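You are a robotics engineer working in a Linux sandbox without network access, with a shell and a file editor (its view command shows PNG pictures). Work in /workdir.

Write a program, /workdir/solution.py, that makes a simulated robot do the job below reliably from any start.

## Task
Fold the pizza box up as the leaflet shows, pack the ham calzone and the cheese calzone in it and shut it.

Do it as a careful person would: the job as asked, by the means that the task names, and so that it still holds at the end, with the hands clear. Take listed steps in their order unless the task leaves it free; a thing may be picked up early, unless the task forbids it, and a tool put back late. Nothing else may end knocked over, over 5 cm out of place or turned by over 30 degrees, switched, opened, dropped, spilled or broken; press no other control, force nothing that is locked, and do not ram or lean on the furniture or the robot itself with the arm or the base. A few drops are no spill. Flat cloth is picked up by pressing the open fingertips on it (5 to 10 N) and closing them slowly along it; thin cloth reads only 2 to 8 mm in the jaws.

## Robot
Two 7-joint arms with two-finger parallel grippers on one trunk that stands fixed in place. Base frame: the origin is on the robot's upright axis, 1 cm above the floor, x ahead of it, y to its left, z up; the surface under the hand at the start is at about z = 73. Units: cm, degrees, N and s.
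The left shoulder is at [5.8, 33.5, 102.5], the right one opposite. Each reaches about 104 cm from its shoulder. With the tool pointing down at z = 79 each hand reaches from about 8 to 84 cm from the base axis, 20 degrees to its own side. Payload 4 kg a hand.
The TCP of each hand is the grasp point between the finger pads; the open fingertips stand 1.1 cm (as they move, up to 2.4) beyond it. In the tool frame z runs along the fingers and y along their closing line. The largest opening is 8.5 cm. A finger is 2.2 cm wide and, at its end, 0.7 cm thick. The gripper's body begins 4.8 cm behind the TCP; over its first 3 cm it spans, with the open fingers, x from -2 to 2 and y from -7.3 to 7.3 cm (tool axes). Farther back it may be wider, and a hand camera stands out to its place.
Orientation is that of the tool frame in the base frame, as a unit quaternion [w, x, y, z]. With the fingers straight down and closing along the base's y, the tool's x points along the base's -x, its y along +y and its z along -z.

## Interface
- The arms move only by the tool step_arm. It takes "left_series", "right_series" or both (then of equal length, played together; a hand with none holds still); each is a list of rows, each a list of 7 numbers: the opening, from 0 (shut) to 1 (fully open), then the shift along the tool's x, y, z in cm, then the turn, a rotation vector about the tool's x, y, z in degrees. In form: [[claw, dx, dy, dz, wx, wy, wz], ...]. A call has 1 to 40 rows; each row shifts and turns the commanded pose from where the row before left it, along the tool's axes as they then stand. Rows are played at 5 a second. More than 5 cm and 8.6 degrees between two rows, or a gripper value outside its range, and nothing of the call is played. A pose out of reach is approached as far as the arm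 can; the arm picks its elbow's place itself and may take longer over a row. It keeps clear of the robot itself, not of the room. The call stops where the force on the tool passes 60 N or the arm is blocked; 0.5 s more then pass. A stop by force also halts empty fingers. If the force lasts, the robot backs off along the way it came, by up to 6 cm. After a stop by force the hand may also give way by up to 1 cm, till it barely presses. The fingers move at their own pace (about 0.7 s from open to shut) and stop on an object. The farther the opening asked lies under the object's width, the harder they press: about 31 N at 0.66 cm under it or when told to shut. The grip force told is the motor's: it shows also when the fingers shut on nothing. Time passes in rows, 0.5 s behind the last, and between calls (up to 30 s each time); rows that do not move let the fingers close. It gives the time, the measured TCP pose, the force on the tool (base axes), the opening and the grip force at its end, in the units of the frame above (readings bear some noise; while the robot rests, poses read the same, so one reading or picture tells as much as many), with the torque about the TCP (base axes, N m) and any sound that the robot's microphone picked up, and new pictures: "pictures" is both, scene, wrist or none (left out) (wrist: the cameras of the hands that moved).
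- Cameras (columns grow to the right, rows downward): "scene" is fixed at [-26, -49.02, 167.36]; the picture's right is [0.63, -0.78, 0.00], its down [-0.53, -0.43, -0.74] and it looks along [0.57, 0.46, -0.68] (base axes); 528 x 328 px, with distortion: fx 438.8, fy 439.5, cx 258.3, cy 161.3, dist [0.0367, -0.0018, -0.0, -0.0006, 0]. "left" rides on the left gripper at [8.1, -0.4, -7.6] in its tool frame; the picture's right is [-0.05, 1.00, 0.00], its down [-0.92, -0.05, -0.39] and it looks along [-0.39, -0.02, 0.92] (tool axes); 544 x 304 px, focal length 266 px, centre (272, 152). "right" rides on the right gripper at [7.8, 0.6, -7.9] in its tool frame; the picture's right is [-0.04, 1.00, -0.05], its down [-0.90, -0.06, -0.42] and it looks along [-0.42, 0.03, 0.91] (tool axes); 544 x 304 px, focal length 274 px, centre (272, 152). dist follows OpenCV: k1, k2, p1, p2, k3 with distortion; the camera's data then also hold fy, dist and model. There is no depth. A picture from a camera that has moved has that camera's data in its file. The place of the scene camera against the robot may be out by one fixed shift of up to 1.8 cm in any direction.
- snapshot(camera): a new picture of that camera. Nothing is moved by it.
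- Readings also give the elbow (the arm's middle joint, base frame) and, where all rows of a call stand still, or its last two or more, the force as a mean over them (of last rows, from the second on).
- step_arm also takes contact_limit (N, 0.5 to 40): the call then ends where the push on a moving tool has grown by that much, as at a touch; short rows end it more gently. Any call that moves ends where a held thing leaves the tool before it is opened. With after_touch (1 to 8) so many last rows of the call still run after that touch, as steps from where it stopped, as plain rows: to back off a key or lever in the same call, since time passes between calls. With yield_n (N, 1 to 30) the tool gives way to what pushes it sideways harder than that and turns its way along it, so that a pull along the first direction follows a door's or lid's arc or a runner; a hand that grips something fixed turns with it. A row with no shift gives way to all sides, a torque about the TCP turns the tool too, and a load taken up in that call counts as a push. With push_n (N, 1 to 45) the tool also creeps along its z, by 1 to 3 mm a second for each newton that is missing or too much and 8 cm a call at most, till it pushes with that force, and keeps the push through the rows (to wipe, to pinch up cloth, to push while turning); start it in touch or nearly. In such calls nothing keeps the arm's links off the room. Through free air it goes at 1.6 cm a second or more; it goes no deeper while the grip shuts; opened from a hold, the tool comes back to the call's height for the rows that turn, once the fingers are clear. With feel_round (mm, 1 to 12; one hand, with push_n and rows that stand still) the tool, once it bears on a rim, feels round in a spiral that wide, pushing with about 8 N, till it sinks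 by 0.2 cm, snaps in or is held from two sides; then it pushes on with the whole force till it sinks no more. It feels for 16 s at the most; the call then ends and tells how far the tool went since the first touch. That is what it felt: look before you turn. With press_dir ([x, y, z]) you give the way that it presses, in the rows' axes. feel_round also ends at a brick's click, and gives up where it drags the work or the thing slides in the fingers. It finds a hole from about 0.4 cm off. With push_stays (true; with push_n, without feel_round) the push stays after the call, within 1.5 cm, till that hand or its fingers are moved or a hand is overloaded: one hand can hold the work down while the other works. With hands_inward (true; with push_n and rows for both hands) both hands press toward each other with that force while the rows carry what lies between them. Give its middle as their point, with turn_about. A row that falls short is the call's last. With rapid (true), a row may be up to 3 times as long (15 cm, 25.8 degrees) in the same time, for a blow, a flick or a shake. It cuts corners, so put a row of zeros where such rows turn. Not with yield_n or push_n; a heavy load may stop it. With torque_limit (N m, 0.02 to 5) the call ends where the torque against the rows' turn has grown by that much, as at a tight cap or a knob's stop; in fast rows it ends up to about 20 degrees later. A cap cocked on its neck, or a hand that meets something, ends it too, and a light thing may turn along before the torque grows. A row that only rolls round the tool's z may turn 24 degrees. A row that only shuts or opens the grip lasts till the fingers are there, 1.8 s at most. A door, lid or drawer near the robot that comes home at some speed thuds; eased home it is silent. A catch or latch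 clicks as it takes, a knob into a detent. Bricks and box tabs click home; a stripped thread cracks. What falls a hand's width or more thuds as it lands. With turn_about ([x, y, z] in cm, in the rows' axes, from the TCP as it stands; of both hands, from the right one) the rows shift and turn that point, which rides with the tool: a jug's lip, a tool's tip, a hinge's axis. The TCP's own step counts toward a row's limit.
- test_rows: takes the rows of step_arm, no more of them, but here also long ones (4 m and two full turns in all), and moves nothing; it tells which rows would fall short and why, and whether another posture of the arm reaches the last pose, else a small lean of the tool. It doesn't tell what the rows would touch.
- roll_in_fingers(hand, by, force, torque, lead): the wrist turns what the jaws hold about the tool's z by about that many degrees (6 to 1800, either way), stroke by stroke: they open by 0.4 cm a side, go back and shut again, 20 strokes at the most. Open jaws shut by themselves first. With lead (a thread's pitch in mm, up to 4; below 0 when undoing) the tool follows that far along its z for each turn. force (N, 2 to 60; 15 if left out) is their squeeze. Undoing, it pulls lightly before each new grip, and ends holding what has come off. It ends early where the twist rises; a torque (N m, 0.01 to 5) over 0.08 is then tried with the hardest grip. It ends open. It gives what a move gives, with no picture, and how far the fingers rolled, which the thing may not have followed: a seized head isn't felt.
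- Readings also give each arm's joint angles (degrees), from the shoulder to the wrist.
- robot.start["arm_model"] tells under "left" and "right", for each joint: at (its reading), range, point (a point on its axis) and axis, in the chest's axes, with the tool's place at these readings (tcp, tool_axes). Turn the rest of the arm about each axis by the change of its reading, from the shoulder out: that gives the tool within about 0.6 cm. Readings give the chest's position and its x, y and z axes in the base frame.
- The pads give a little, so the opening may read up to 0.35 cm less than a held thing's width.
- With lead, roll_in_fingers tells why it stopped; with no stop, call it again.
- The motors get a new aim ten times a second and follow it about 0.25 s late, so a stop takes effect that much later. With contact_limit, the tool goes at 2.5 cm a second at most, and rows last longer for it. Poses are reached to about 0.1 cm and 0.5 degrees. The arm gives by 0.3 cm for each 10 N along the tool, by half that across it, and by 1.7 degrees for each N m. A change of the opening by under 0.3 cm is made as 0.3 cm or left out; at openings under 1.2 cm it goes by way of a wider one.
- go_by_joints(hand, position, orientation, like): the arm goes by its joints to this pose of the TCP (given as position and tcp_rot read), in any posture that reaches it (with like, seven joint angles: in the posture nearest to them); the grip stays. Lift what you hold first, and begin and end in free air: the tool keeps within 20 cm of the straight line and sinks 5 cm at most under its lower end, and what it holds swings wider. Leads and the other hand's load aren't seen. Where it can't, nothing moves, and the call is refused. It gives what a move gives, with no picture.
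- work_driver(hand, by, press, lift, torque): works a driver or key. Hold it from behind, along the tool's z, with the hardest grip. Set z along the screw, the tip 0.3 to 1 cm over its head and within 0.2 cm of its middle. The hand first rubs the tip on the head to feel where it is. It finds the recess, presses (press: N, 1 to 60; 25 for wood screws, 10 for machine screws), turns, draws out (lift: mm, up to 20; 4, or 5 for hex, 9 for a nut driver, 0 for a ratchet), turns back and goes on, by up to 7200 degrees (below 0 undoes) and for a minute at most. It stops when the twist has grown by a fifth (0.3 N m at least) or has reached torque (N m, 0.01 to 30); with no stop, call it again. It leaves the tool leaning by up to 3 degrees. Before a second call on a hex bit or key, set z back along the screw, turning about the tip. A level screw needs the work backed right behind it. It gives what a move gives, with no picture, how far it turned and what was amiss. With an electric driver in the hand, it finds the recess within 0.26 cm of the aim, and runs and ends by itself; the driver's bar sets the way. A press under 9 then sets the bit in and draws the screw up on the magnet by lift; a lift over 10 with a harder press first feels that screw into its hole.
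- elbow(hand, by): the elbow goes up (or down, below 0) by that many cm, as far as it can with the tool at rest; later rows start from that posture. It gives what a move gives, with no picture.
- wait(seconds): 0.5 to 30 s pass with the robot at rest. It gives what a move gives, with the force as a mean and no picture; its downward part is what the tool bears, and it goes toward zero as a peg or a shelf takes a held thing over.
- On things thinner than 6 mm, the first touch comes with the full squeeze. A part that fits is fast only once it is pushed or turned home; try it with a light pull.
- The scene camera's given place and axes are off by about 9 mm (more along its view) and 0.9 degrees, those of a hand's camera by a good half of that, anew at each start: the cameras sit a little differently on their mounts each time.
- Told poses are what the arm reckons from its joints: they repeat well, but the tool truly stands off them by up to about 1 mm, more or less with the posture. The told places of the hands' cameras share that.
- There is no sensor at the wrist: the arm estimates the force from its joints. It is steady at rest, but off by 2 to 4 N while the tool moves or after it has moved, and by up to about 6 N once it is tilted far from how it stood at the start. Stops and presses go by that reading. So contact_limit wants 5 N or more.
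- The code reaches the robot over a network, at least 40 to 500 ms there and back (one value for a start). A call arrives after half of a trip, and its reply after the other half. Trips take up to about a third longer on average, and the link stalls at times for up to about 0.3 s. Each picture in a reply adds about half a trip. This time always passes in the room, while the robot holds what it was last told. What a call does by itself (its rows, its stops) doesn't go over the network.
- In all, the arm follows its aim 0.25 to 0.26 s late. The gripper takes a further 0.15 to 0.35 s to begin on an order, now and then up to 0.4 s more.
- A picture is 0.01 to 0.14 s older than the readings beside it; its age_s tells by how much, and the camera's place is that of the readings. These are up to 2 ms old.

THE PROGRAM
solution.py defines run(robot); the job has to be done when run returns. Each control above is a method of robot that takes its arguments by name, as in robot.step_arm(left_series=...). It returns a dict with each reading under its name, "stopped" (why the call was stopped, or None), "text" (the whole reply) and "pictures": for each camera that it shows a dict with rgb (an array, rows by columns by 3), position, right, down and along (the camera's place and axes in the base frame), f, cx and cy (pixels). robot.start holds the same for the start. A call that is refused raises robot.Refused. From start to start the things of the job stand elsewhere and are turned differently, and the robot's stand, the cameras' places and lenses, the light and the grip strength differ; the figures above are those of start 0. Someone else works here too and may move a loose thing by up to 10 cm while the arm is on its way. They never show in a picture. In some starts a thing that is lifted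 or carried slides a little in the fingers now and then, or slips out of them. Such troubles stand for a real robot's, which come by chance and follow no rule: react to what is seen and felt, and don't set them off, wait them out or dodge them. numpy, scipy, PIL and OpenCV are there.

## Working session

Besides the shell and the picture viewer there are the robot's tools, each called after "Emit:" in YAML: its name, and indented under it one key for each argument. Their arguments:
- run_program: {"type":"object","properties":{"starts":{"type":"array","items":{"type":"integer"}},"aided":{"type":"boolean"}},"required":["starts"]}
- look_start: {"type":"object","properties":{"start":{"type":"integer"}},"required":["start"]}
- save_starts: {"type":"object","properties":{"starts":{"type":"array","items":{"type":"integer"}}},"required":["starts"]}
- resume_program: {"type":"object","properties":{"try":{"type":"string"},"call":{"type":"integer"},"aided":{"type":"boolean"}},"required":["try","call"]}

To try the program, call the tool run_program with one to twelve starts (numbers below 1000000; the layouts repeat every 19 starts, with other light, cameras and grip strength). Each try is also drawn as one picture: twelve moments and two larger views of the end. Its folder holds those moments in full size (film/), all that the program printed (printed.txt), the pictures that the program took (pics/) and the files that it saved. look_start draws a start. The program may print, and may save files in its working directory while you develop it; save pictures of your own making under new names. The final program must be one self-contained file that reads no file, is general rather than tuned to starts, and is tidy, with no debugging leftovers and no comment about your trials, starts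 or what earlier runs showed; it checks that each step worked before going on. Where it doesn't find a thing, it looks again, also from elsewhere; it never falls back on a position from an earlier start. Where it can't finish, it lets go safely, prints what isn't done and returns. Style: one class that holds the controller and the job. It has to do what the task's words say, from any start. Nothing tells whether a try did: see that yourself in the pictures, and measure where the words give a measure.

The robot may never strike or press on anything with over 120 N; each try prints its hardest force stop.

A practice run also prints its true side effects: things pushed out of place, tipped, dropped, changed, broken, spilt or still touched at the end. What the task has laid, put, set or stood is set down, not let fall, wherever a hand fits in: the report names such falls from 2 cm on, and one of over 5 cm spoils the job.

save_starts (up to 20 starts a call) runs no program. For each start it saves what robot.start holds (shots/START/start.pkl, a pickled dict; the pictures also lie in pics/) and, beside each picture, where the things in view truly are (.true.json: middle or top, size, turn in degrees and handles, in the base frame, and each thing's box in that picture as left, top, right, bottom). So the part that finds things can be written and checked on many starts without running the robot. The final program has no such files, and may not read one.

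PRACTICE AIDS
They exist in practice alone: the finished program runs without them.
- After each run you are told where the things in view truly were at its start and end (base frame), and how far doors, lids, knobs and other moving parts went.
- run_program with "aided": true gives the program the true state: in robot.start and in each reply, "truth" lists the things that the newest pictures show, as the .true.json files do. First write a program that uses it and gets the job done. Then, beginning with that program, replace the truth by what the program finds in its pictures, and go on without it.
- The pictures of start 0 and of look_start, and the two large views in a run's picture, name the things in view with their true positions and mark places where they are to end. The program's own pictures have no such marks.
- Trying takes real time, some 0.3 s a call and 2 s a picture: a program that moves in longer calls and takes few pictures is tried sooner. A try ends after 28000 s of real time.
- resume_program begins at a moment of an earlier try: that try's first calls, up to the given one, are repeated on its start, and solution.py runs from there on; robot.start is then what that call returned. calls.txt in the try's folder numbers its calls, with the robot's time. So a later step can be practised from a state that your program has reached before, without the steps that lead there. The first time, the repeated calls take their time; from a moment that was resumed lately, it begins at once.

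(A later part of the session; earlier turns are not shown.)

```bash
cd /workdir && wc src/*.py && cat src/00_head.py src/10_init.py src/20_motion.py
```

```text
  121   832  5693 src/00_head.py
   18   133  1198 src/10_init.py
  321  2211 18908 src/20_motion.py
  149  1068  8866 src/30_box.py
  243  2024 15113 src/40_fold.py
  222  1597 13539 src/50_see.py
  115   964  7927 src/60_room.py
  295  1790 16248 src/70_job.py
 1484 10619 87492 total
"""Folds a pizza box from its blank, packs two calzones in it and shuts it.

One hand pins the card to the table while the other raises a panel by its edge and
bends it well past upright, so that it stays up after springing back.

Units are cm, degrees and N. The box frame has its origin on the table under the middle
of the box's floor, y toward the lid, x to the right and z up.
"""
from contextlib import suppress
from functools import partial
from itertools import product
from types import SimpleNamespace

import cv2
import numpy as np
from scipy.ndimage import gaussian_filter, grey_erosion
from scipy.optimize import least_squares
from scipy.spatial.transform import Rotation

X, Y, Z = np.eye(3)
HANDS = ("left", "right")
OTHER = {"left": "right", "right": "left"}

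# The arms: link lengths, joint senses and the joint angles that a plan may use.
UPPER_ARM, FOREARM, WRIST_TO_TCP = 42.08, 31.43, 30.95
JOINT_SENSE = {"left": np.array([-1, 1, 1, 1, 1, 1, 1]), "right": np.array([1, 1, -1, 1, -1, 1, -1])}
JOINT_LIMIT = np.array([160, 118, 160, 139, 160, 110, 163])
JOINT_GIVE, TIP_GIVE = 7.8e-6, 0.0355
PIN_FORCE, PIN_REACH = 38, 69
AWKWARD = 7
SWIVELS = np.array([-45, -30, -15, 0, 15, 30, 45])

# The gripper: its stroke, the end face of the shut fingers and balls (x, y, z, radius) that cover it.
JAW_STROKE, FINGER_WIDTH, FINGER_THICKNESS, TIP = 8.5, 2.2, 0.68, 2.4
HAND_BALLS = np.array([
    (0, 0, 1.3, 1.3), (0, 0, -1, 1.7), (0, 1.5, -3.5, 2), (0, -1.5, -3.5, 2), (0, 4.1, -7, 2.4), (0, -4.1, -7, 2.4),
    (0, 0, -8, 3.8), (0, 0, -11.5, 4), (0, 0, -16, 4.6), (0, 0, -21, 4.6), (8, 0, -9, 2.7), (-4, 0, -11, 2.5),
    (5.5, 2.5, -15.5, 2.7), (5.5, -2.5, -15.5, 2.7), (0, 0, -26, 4.7), (0, 0, -31, 5.2)])
RADII = np.r_[HAND_BALLS[:, 3], 4.5, 4.5, 4.5, 4.8, 6, 5.3, 5.3, 5.5]
WRIST_BALL = 14

# The blank: half the floor's width, panel lengths and where the lid's creases lie.
CARD, CREASE_TORQUE = 0.3, 28
HALF, WALL, WALL_TOP, INNER_WALL = 7.65, 4.3, 0.7, 4.0
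EAR_CREASE, FRONT_EAR, BACK_EAR = 7.33, 5.4, 4.86
LID_HALF, LID_END, WING, FLAP = 7.2, 26.26, 3.4, 3.4
LID, FRONT = LID_END - HALF - WALL, WALL + WALL_TOP + INNER_WALL
FRONT_PINS = [(x, y, CARD, abs(x) / 8) for x, y in ((0, 3.5), (3, 3), (-3, 3), (0, 1))]

# The creases in the leaflet's order: the angle at which each comes to rest, and the least that will do.
STAGES = [{"side-1": (94, 78), "side1": (94, 78)},
          {"ear-1-1": (85, 62), "ear1-1": (85, 62), "ear-11": (85, 62), "ear11": (85, 62)},
          {"front": (43, 28)}, {"top": (38, 20)}, {"inner": (90, 70)},
          {"wing-1": (88, 74), "wing1": (88, 74), "flap": (57, 42)}, {"back": (22, 12)}, {"lid": (23, 10)}]
RESTS = {name: rest for stage in STAGES for name, (rest, _) in stage.items()}
FOLLOWERS = {"side-1": {"ear-1-1": -43, "ear-11": -43}, "side1": {"ear1-1": -43, "ear11": -43},
             "ear-11": {"side-1": 84}, "ear11": {"side1": 84}, "top": {"front": 32}, "lid": {"back": 46},
             "inner": {"side-1": 90, "side1": 90, "ear-1-1": 90, "ear1-1": 90, "front": 90, "top": 90}}
OUTCOMES = {"side-1": {"side-1": range(0, 96, 3), "ear-1-1": (0, -43), "ear-11": (0, -43)},
            "side1": {"side1": range(0, 96, 3), "ear1-1": (0, -43), "ear11": (0, -43)},
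            "top": {"front": range(15, 60, 4), "top": range(0, 60, 6)},
            "inner": {"front": range(25, 75, 5), "top": (35, 50), "inner": (0, 35)},
            "lid": {"back": range(10, 65, 4), "lid": range(0, 40, 6)},
            "shut": {"back": range(35, 91, 5), "lid": range(20, 80, 5)}}
TRAY_STEPS, LID_STEPS = list(RESTS)[:9], list(RESTS)[9:] + ["shut"]

# The other things: heights that the arms keep above, a calzone's outline and changes of colour that mark edges.
STOVE_HEIGHT, POT_HEIGHT, LEAFLET_HEIGHT, LEAFLET_LEAN, BOARD, CALZONE_HEIGHT = 23, 43, 27, 15, 1.0, 2.5
CALZONE = np.c_[[0, 2.5, 4.7, 5.1, 4.7, 3.6, 1.95, 0, -1.95, -3.6, -4.7, -5.1, -4.7, -2.5, 0],
                [-2.35, -2.3, -2.05, -1.5, 0, 1.2, 2.05, 2.35, 2.05, 1.2, 0, -1.5, -2.05, -2.3, -2.35], np.zeros(15)]
BERTHS, PERCHED = np.array([(-2.9, 0.4, CARD), (2.9, 0.4, CARD)]), 1.9
BRIGHTER, WARMER = np.array([0.2, 0.4, 0.4]), np.array([1.0, 0, -1])


def cos(angle):
    return np.cos(np.radians(angle))


def sin(angle):
    return np.sin(np.radians(angle))


def norm(vectors):
    return np.linalg.norm(vectors, axis=-1)


def unit(vectors):
    return vectors / np.maximum(norm(vectors), 1e-9)[..., None]


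def turn(axis, angles):
    """Rotation matrices about an axis."""
    vectors = np.radians(angles)[..., None] * np.asarray(axis, float)
    return Rotation.from_rotvec(vectors.reshape(-1, 3)).as_matrix().reshape(vectors.shape + (3,))


def attitude(heading, lean=0, toward=0):
    """Tool axes with the fingers down, the camera on the side of `heading` and the wrist leaning `toward`."""
    return turn([-sin(toward), cos(toward), 0], lean) @ turn(Z, heading) @ np.diag([1.0, -1, -1])


def attitudes(headings, towards, leans=(14, 28)):
    """Choices of tool axes, upright or leaning, each with a cost."""
    return [(attitude(heading, lean, toward), lean / 14) for heading in headings
            for lean, toward in [(0, 0), *product(leans, towards)]]


def face_normal(outline):
    return unit(np.cross(outline, np.roll(outline, -1, 0)).sum(0))


def along_line(corners, spacing):
    """Evenly spaced points on a chain of straight lines."""
    corners = np.asarray(corners, float)
    parts = [np.linspace(a, b, int(norm(b - a) / spacing) + 1, endpoint=False) for a, b in zip(corners, corners[1:])]
    return np.vstack(parts + [corners[-1:]])


class PizzaBoxPacker:
    """The controller and the job. A step that cannot be done raises RuntimeError."""


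    def __init__(self, robot):
        self.robot, self.reading = robot, robot.start
        chest = np.array(robot.start["chest position"])
        self.shoulder = {"left": chest + (6, 33, 0), "right": chest + (6, -33, 0)}
        self.aim = {hand: self.pose(hand) for hand in HANDS}
        self.opening = {hand: min(robot.start[hand + "_width"], JAW_STROKE) for hand in HANDS}
        self.pinning, self.gripping, self.relief, self.clicks = None, None, Z * 3, 0
        self.packed, self.loose, self.berths, self.slipped_at = [], [], [], None
        self.cameras, self.mounts = {}, {camera: np.zeros(6) for camera in ("scene", *HANDS)}
        for hand, (place, axes) in self.aim.items():
            picture = robot.start["pictures"][hand]
            self.cameras[hand] = (picture["position"] - place) @ axes, unit(picture["along"] @ axes + 0.7 * Z)
        self.table, self.table_middle, self.table_edges, self.obstacles, self.patches = 74.0, None, None, {}, []
        self.box, self.folds = np.zeros(3), dict.fromkeys(RESTS, 0.0)
        points, _, out, _ = self.rims(self.folds)
        self.cut = np.isinf(self.first_hit(self.panels(self.folds).values(), Z * 99, points + 0.05 * out))

    # ---- Moving the hands ----

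    def pose(self, hand):
        w, x, y, z = self.reading[hand + "_tcp_rot"]
        return np.array(self.reading[hand + "_position"], float), Rotation.from_quat([x, y, z, w]).as_matrix()

    def force(self, hand):
        return np.array(self.reading[hand + "_wrist_force"], float)

    def rows(self, hand, poses, pace):
        """Rows that lead in straight lines through poses (place, axes and maybe opening), at most `pace` cm each."""
        rows = []
        for goal, goal_axes, *opening in poses:
            (place, axes), width = self.aim[hand], self.opening[hand]
            widen = opening[0] - width if opening else 0
            spin = Rotation.from_matrix(axes.T @ goal_axes).as_rotvec(degrees=True)
            count = int(np.ceil(max(1, norm(goal - place) / pace, abs(widen) / pace, norm(spin) / 8)))
            for step in range(count):
                shift = (axes @ turn(spin, step / count)).T @ (goal - place)
                claw = np.clip((width + widen * (step + 1) / count) / JAW_STROKE, 0, 1)
                rows.append([claw, *(shift / count), *(spin / count)])
            self.aim[hand], self.opening[hand] = (goal, goal_axes), width + widen
        return np.array(rows).tolist()

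    def glide(self, hand, poses=(), pace=3.0, rest=0, **options):
        """Moves through the poses and rests for some rows. Returns False where a touch or a slip ended the move."""
        if len(poses):
            balls = self.balls_along(hand, poses)
            for gaps in self.gap(balls, self.balls_now(OTHER[hand]), RADII), self.room_gap(balls):
                if gaps.min() < min(gaps[0] - 0.3, -0.7):
                    raise RuntimeError(f"the {hand} arm has no room for its move")
        rows = self.rows(hand, poses, pace)
        rows += self.rows(hand, [self.aim[hand]] * rest, pace)
        for first in range(0, len(rows), 40):
            self.reading = self.robot.step_arm(**{hand + "_series": rows[first:first + 40]}, **options)
            self.clicks += (self.reading.get("heard") or "").count("click")
            stop = self.reading["stopped"]
            if stop:
                self.aim = {each: self.pose(each) for each in HANDS}
                if "as much as was asked" in stop or "left the tool" in stop or "blocked" in stop and "push_n" in options:
                    return False
                raise RuntimeError(stop)
        if any("out of reach" in key for key in self.reading):
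            goal, self.aim[hand] = self.aim[hand][0], self.pose(hand)
            if norm(goal - self.aim[hand][0]) > 1.5:
                raise RuntimeError(f"the {hand} arm falls short")
        return True

    def stroke(self, hand, poses, pace=0.5, rest=0, limit=40):
        """Moves slowly through poses on the card, and gives up where the push grows by `limit`."""
        if not self.glide(hand, poses, pace, rest, contact_limit=limit):
            if "left the tool" not in self.reading["stopped"]:
                raise RuntimeError(f"something is in the {hand} hand's way")
            if self.opening[hand] > 0:
                self.opening[hand] = self.reading[hand + "_width"]
            nearest = np.argmin([norm(pose[0] - self.aim[hand][0]) for pose in poses])
            self.stroke(hand, poses[nearest:], pace, rest, limit)

    def descend(self, hand, *poses):
        """Comes down through poses that ought to be free."""
        self.stroke(hand, poses, limit=12)

    def set_jaws(self, hand, width):
        if abs(width - self.opening[hand]) > 0.05:
            self.opening[hand] = float(np.clip(width, 0, JAW_STROKE))
            any(self.glide(hand, rest=2) for _ in range(3))

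    def give(self, hand):
        """The matrix that tells how far the fingertips give way under a force."""
        places, axes, _ = self.place_arm(hand, self.posture(hand)[0] + np.eye(5, 7, -1))
        tips = places + TIP * axes[..., 2]
        levers = np.degrees(tips[1:] - tips[0])
        return JOINT_GIVE * levers.T @ levers + TIP_GIVE * np.eye(3)

    def pin(self, hand, place, axes):
        """Comes down on the card at this pose and keeps pressing it straight on the table, as hard as the arm can."""
        force = PIN_FORCE * min(1, (PIN_REACH / norm((place + TIP * axes[:, 2] - self.shoulder[hand])[:2])) ** 2)
        give = self.give(hand)
        up = unit(give @ Z)
        self.descend(hand, (place + up * 0.8, axes))
        idle, load, press = self.force(hand), np.zeros(3), dict(push_stays=True, press_dir=(axes.T @ -up).tolist())
        for _ in range(6):
            if norm(load[:2]) < 6 and self.force(hand)[2] > 0.9 * force:
                break
            eased = [(self.aim[hand][0] + give[:, :2] @ load[:2], axes)] if load[2] > 10 else []
            if not self.glide(hand, eased, pace=0.4, rest=2 if eased else 6, push_n=force * up[2], **press):
                force *= 0.8
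            load = self.force(hand) - idle
        self.relief = place + up * 0.8 - self.aim[hand][0] + give[:, 2] * load[2]
        self.pinning, self.aim[hand] = hand, self.pose(hand)
        if load[2] < force / 2:
            raise RuntimeError("the holding hand does not bear on the box")

    def unpin(self):
        """Takes the holding hand's push back the way it was built up, so that the box is not dragged."""
        hand, self.pinning = self.pinning, None
        if hand:
            place, axes = self.aim[hand] = self.pose(hand)
            self.glide(hand, [(place + self.relief, axes), (place + self.relief + Z, axes)], pace=0.8)
            self.aim[hand] = self.pose(hand)

    def rise(self, hand, height=8):
        """Lifts the fingertips to this height over the table, straight up or along the tool, as there is more room."""
        place, axes = self.pose(hand)
        missing = self.table + height - (place + TIP * axes[:, 2])[2]
        if missing > 1.2:
            ways = [[(place + way * missing * part, axes) for part in (0.5, 1)] for way in (Z, axes[:, 2] / axes[2, 2])]
            balls = np.array([self.balls_along(hand, way)[1:] for way in ways])
            gaps = np.minimum(self.gap(balls, self.balls_now(OTHER[hand]), RADII), self.room_gap(balls))
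            best = np.minimum(gaps.min(1), 1.5).argmax()
            self.stand_aside(OTHER[hand], balls[best], 0)
            self.glide(hand, ways[best][-1:])

    def let_go(self):
        """Opens the jaws a little from what they hold; a calzone is first set down."""
        hand = self.gripping
        if hand:
            place, axes = self.pose(hand)
            drop = (place + TIP * axes[:, 2])[2] - self.table - BOARD
            if self.opening[hand] > 3 and self.reading[hand + "_finger_force"] > 0.7 and drop > 1.5:
                self.glide(hand, [(place - Z * drop, axes)], pace=0.5, contact_limit=5)
            self.gripping = None
            self.set_jaws(hand, max(self.reading[hand + "_width"] + 0.9, 2.5))

    def free_hands(self):
        """Takes both hands off the work, last the one that holds it down or else the lower one."""
        self.let_go()
        if self.pinning:
            with suppress(RuntimeError):
                self.rise(OTHER[self.pinning])
        self.unpin()
        for hand in sorted(HANDS, key=lambda each: -self.pose(each)[0][2]):
            self.rise(hand)
            self.set_jaws(hand, 0)

    # ---- The arms' postures and what they may hit ----

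    def solve_arm(self, hand, places, axes, swivels):
        """Joint angles and elbows for tool poses, with the elbow swung to the left by `swivels`."""
        shoulder = self.shoulder[hand]
        reach = places - WRIST_TO_TCP * axes[..., 2] - shoulder
        span, ahead = norm(reach)[..., None], unit(reach)
        up = unit(Z - ahead * ahead[..., 2:])
        foot = np.minimum((UPPER_ARM ** 2 - FOREARM ** 2 + span ** 2) / (2 * span), UPPER_ARM - 1e-3)
        aside = up * cos(swivels)[..., None] + np.cross(up, ahead) * sin(swivels)[..., None]
        upper = foot * ahead + np.sqrt(UPPER_ARM ** 2 - foot ** 2) * aside
        u, f = unit(upper), unit(reach - upper)
        hinge = unit(np.cross(u, f))
        wrist = np.stack([np.cross(hinge, f), hinge, f], -2) @ axes
        joints = np.degrees(np.stack([
            np.arctan2(u[..., 1], u[..., 0]), np.arccos(u[..., 2]),
            np.arctan2(hinge[..., 2], -np.cross(hinge, u)[..., 2]), np.arccos(np.clip((u * f).sum(-1), -1, 1)),
            np.arctan2(wrist[..., 1, 2], wrist[..., 0, 2]), np.arccos(np.clip(wrist[..., 2, 2], -1, 1)),
            np.arctan2(-wrist[..., 2, 1], wrist[..., 2, 0])], -1))
        flipped = joints * [1, 1, 1, 1, 1, -1, 1] + [0, 0, 0, 0, 180, 0, 180]
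        joints = np.where(abs(joints[..., 4:5]) > 100, flipped, joints)
        return (joints * JOINT_SENSE[hand] + 180) % 360 - 180, shoulder + upper

    def place_arm(self, hand, joints):
        """Tool poses and elbows for joint angles."""
        q = np.moveaxis(joints * JOINT_SENSE[hand], -1, 0)
        upper = turn(Z, q[0]) @ turn(Y, q[1]) @ turn(Z, q[2])
        fore = upper @ turn(Y, q[3])
        axes = fore @ turn(Z, q[4]) @ turn(Y, q[5]) @ turn(Z, q[6] + 180)
        elbows = self.shoulder[hand] + UPPER_ARM * upper[..., 2]
        return elbows + FOREARM * fore[..., 2] + WRIST_TO_TCP * axes[..., 2], axes, elbows

    def posture(self, hand):
        """The model's joint angles and swivel that match the readings."""
        swivels = np.arange(-100.0, 101)
        joints, elbows = self.solve_arm(hand, *self.pose(hand), swivels)
        best = norm(elbows - self.reading[hand + "_elbow"]).argmin()
        read = np.array(self.reading[hand + "_joint angles"])
        twins = np.array([joints[best], joints[best] * [1, 1, 1, 1, 1, -1, 1] + [0, 0, 0, 0, 180, 0, 180]])
        offsets = (twins - read + 180) % 360 - 180
        return read + offsets[norm(offsets).argmin()], swivels[best]

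    def balls(self, hand, places, axes, elbows):
        """Centres of the balls that cover the hand and the arm."""
        gripper = places[..., None, :] + HAND_BALLS[:, :3] @ np.swapaxes(axes, -1, -2)
        wrists, elbows = (places - WRIST_TO_TCP * axes[..., 2])[..., None, :], elbows[..., None, :]
        fore = wrists + (elbows - wrists) * np.linspace(0.2, 1, 5)[:, None]
        upper = elbows + (self.shoulder[hand] - elbows) * np.linspace(0.2, 0.6, 3)[:, None]
        return np.concatenate([np.broadcast_to(gripper, fore.shape[:-2] + gripper.shape[-2:]), fore, upper], -2)

    def balls_now(self, hand):
        return self.balls(hand, *self.pose(hand), np.array(self.reading[hand + "_elbow"]))

    def follow(self, hand, places, axes, swivels):
        """Joint angles and elbows along strokes (..., key poses, ...): the elbow swings so that the joints move least."""
        keys = []
        for pose in zip(np.moveaxis(places, -2, 0), np.moveaxis(axes, -3, 0)):
            if keys:
                joints, nudged = (self.solve_arm(hand, *pose, swivels + nudge)[0] for nudge in (0, 1))
                slope, change = (np.array([nudged - joints, joints - keys[-1][0]]) + 90) % 180 - 90
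                swivels = swivels - np.clip((slope * change).sum(-1) / (slope ** 2).sum(-1), -30, 30)
            keys.append(self.solve_arm(hand, *pose, swivels))
        return [np.stack(part, -2) for part in zip(*keys)]

    def balls_along(self, hand, poses):
        places, axes = (np.array([pose[part] for pose in (self.pose(hand), *poses)]) for part in (0, 1))
        return self.balls(hand, places, axes, self.follow(hand, places, axes, self.posture(hand)[1])[1])

    @staticmethod
    def gap(balls, others, other_radii, first=0):
        """Least distance from each set of an arm's balls (from the `first` on) to some other balls."""
        radii, balls = RADII[first:balls.shape[-2]], balls[..., first:, :]
        squares = (balls ** 2).sum(-1)[..., None] + (others ** 2).sum(-1) - 2 * balls @ others.T
        return ((np.sqrt(np.maximum(squares, 0)) - other_radii).min(-1, initial=99) - radii).min(-1)

    def distance(self, points, kind=""):
        """How far each point is from the nearest obstacle of a kind; obstacles are bounded by planes."""
        gaps = np.full(points.shape[:-1], 99.0)
        for name, planes in self.obstacles.items():
            if kind in name:
                gaps = np.minimum(gaps, (points @ planes[:, :3].T - planes[:, 3]).max(-1))
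        return gaps

    def room_gap(self, balls):
        """Least distance from each set of an arm's balls to the room. The fingers may touch the table and food to pack."""
        things = (self.distance(balls) - RADII)[..., 2 if self.loose else 0:]
        return np.minimum(things.min(-1), (balls[..., 2] - self.table - RADII)[..., 4:].min(-1))

    def postures(self, hand, places, axes, costs):
        """The usable postures for candidate strokes (n, key poses, ...), cheapest first."""
        index, swivels = np.repeat(np.arange(len(places)), len(SWIVELS)), np.tile(SWIVELS, len(places))
        joints, elbows = self.follow(hand, places[index], axes[index], swivels)
        slack = np.minimum((JOINT_LIMIT - abs(joints)).min((1, 2)), joints[..., 3].min(1) - 24)
        keep = (slack > 0) & (abs(np.diff(joints, axis=1)) < 90).all((1, 2))
        index, swivels, joints, elbows, slack = index[keep], swivels[keep], joints[keep], elbows[keep], slack[keep]
        balls = self.balls(hand, places[index], axes[index], elbows)
        gaps = self.room_gap(balls).min(1)
        costs = (np.asarray(costs)[index] + (swivels / 45) ** 2 + np.maximum(0, 1 - slack / 15)
                 + np.maximum(0, 2 - gaps / 2) + np.maximum(0, 2 - abs(joints[..., 5]).min(1) / 10)
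                 + abs(joints[:, 0] - self.reading[hand + "_joint angles"]).max(1) / 150)
        order = [i for i in costs.argsort() if gaps[i] > 0.5]
        return SimpleNamespace(index=index[order], swivels=swivels[order], balls=balls[order], costs=costs[order])

    def routes(self, hand, pose, swivel):
        """Yields chains of joint angles that lead to a pose without touching anything, shortest first."""
        start, start_swivel = self.posture(hand)
        goal = self.solve_arm(hand, *pose, np.array(swivel))[0]
        others, card = self.balls_now(OTHER[hand]), self.to_base(self.card_points(self.folds))

        def gaps(joints):
            balls = self.balls(hand, *self.place_arm(hand, joints))
            return np.stack([self.room_gap(balls) - 1.5, self.gap(balls, others, RADII) - 1.5,
                             self.gap(balls, card, 1.0), balls[..., 0, 2] - self.table - 5,
                             (JOINT_LIMIT + 5 - abs(joints)).min(-1), joints[..., 3] - 15], -1)

        def lifted(joints, end, end_swivel):
            place, axes = end
            home = unit((self.shoulder[hand] - place) * (1, 1, 0))
            shifts = np.array([Z * rise + home * back for rise, back in product((0, 5, 12, 20), (0, 7, 16))])
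            vias = self.solve_arm(hand, place + shifts, axes, np.array(end_swivel))[0]
            return np.vstack([joints, vias[1:]])

        def clear(a, b):
            key = a.tobytes() + b.tobytes()
            if key not in known:
                known[key] = (gaps(np.linspace(a, b, int(abs(b - a).max() / 2) + 3)) > least).all()
            return known[key]

        known, (at_start, at_goal) = {}, gaps(np.array([start, goal]))
        least = np.minimum(np.minimum(at_start, np.maximum(at_goal, -1.2)) - 0.3, 0)
        chains = []
        for out, back in product(lifted(start, self.pose(hand), start_swivel), lifted(goal, pose, swivel)):
            for middle in (out, np.r_[out[:6], back[6]], np.r_[back[:6], out[6]]):
                chain = np.array([start, out, middle, back, goal])
                chains.append(chain[np.r_[True, np.diff(chain, axis=0).any(1)]])
        chains.sort(key=lambda chain: (abs(np.diff(chain, axis=0)).max(1) + 20).sum())
        return (chain[1:] for chain in chains if all(map(clear, chain, chain[1:])))

    def try_travel(self, hand, pose, swivel):
        """Takes the hand through free air to a pose. Returns whether there was a way."""
        chain = next(self.routes(hand, pose, swivel), None)
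        for joints in () if chain is None else chain:
            self.swing(hand, joints)
        return chain is not None

    def swing(self, hand, joints):
        """Goes straight to these joint angles, or else leads the tool along the same way by rows."""
        places, turns, _ = self.place_arm(hand, np.linspace(self.posture(hand)[0], joints, 9)[1:])
        try:
            self.reading = self.robot.go_by_joints(
                hand=hand, position=places[-1].tolist(), like=joints.tolist(),
                orientation=np.roll(Rotation.from_matrix(turns[-1]).as_quat(), 1).tolist())
        except self.robot.Refused:
            self.glide(hand, list(zip(places, turns)))
        self.aim[hand] = places[-1], turns[-1]
        if self.reading["stopped"]:
            self.aim = {each: self.pose(each) for each in HANDS}
            raise RuntimeError(f"the {hand} arm was stopped on its way")

    def stand_aside(self, hand, keep_clear, margin):
        """Parks the hand well away from the other arm's postures in `keep_clear` if it is within `margin` of them."""
        others, radii = keep_clear.reshape(-1, 3), np.tile(RADII, len(keep_clear))
        if hand in (self.pinning, self.gripping) or self.gap(self.balls_now(hand), others, radii) > margin:
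            return
        place, axes = self.pose(hand)
        heading = np.degrees(np.arctan2(axes[1, 0], axes[0, 0]))
        spots = [(self.shoulder[hand] * (1, 1, 0) + (x, y, self.table + z), attitude(angle)) for x, y, z, angle in
                 product(range(16, 60, 8), range(-32, 33, 8), (14, 24, 34, 44), (heading, -60, 0, 60))]
        places, turns = (np.array(part)[:, None] for part in zip(*spots))
        found = self.postures(hand, places, turns, norm(places[:, 0] - place) / 15)
        gaps = np.minimum(self.gap(found.balls[:, 0], others, radii),
                          self.gap(found.balls[:, 0], self.balls_now(OTHER[hand]), RADII) + 1)
        costs = found.costs + np.maximum(12 - gaps, 0) * (margin + 2) / 8
        for i in [i for i in costs.argsort() if gaps[i] > 3][:25]:
            if self.try_travel(hand, spots[found.index[i]], found.swivels[i]):
                return
        raise RuntimeError(f"the {hand} hand finds no room to stand aside")

    def travel(self, hand, pose, swivel, stroke_balls):
        """Takes the hand to the pose where a stroke begins; the other hand makes way unless it holds the box."""
        self.stand_aside(OTHER[hand], stroke_balls, 1.5)
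        if not self.try_travel(hand, pose, swivel):
            self.stand_aside(OTHER[hand], np.vstack([stroke_balls, [self.balls_now(hand)]]), 9)
            if not self.try_travel(hand, pose, swivel):
                raise RuntimeError(f"the {hand} hand finds no free way")
```

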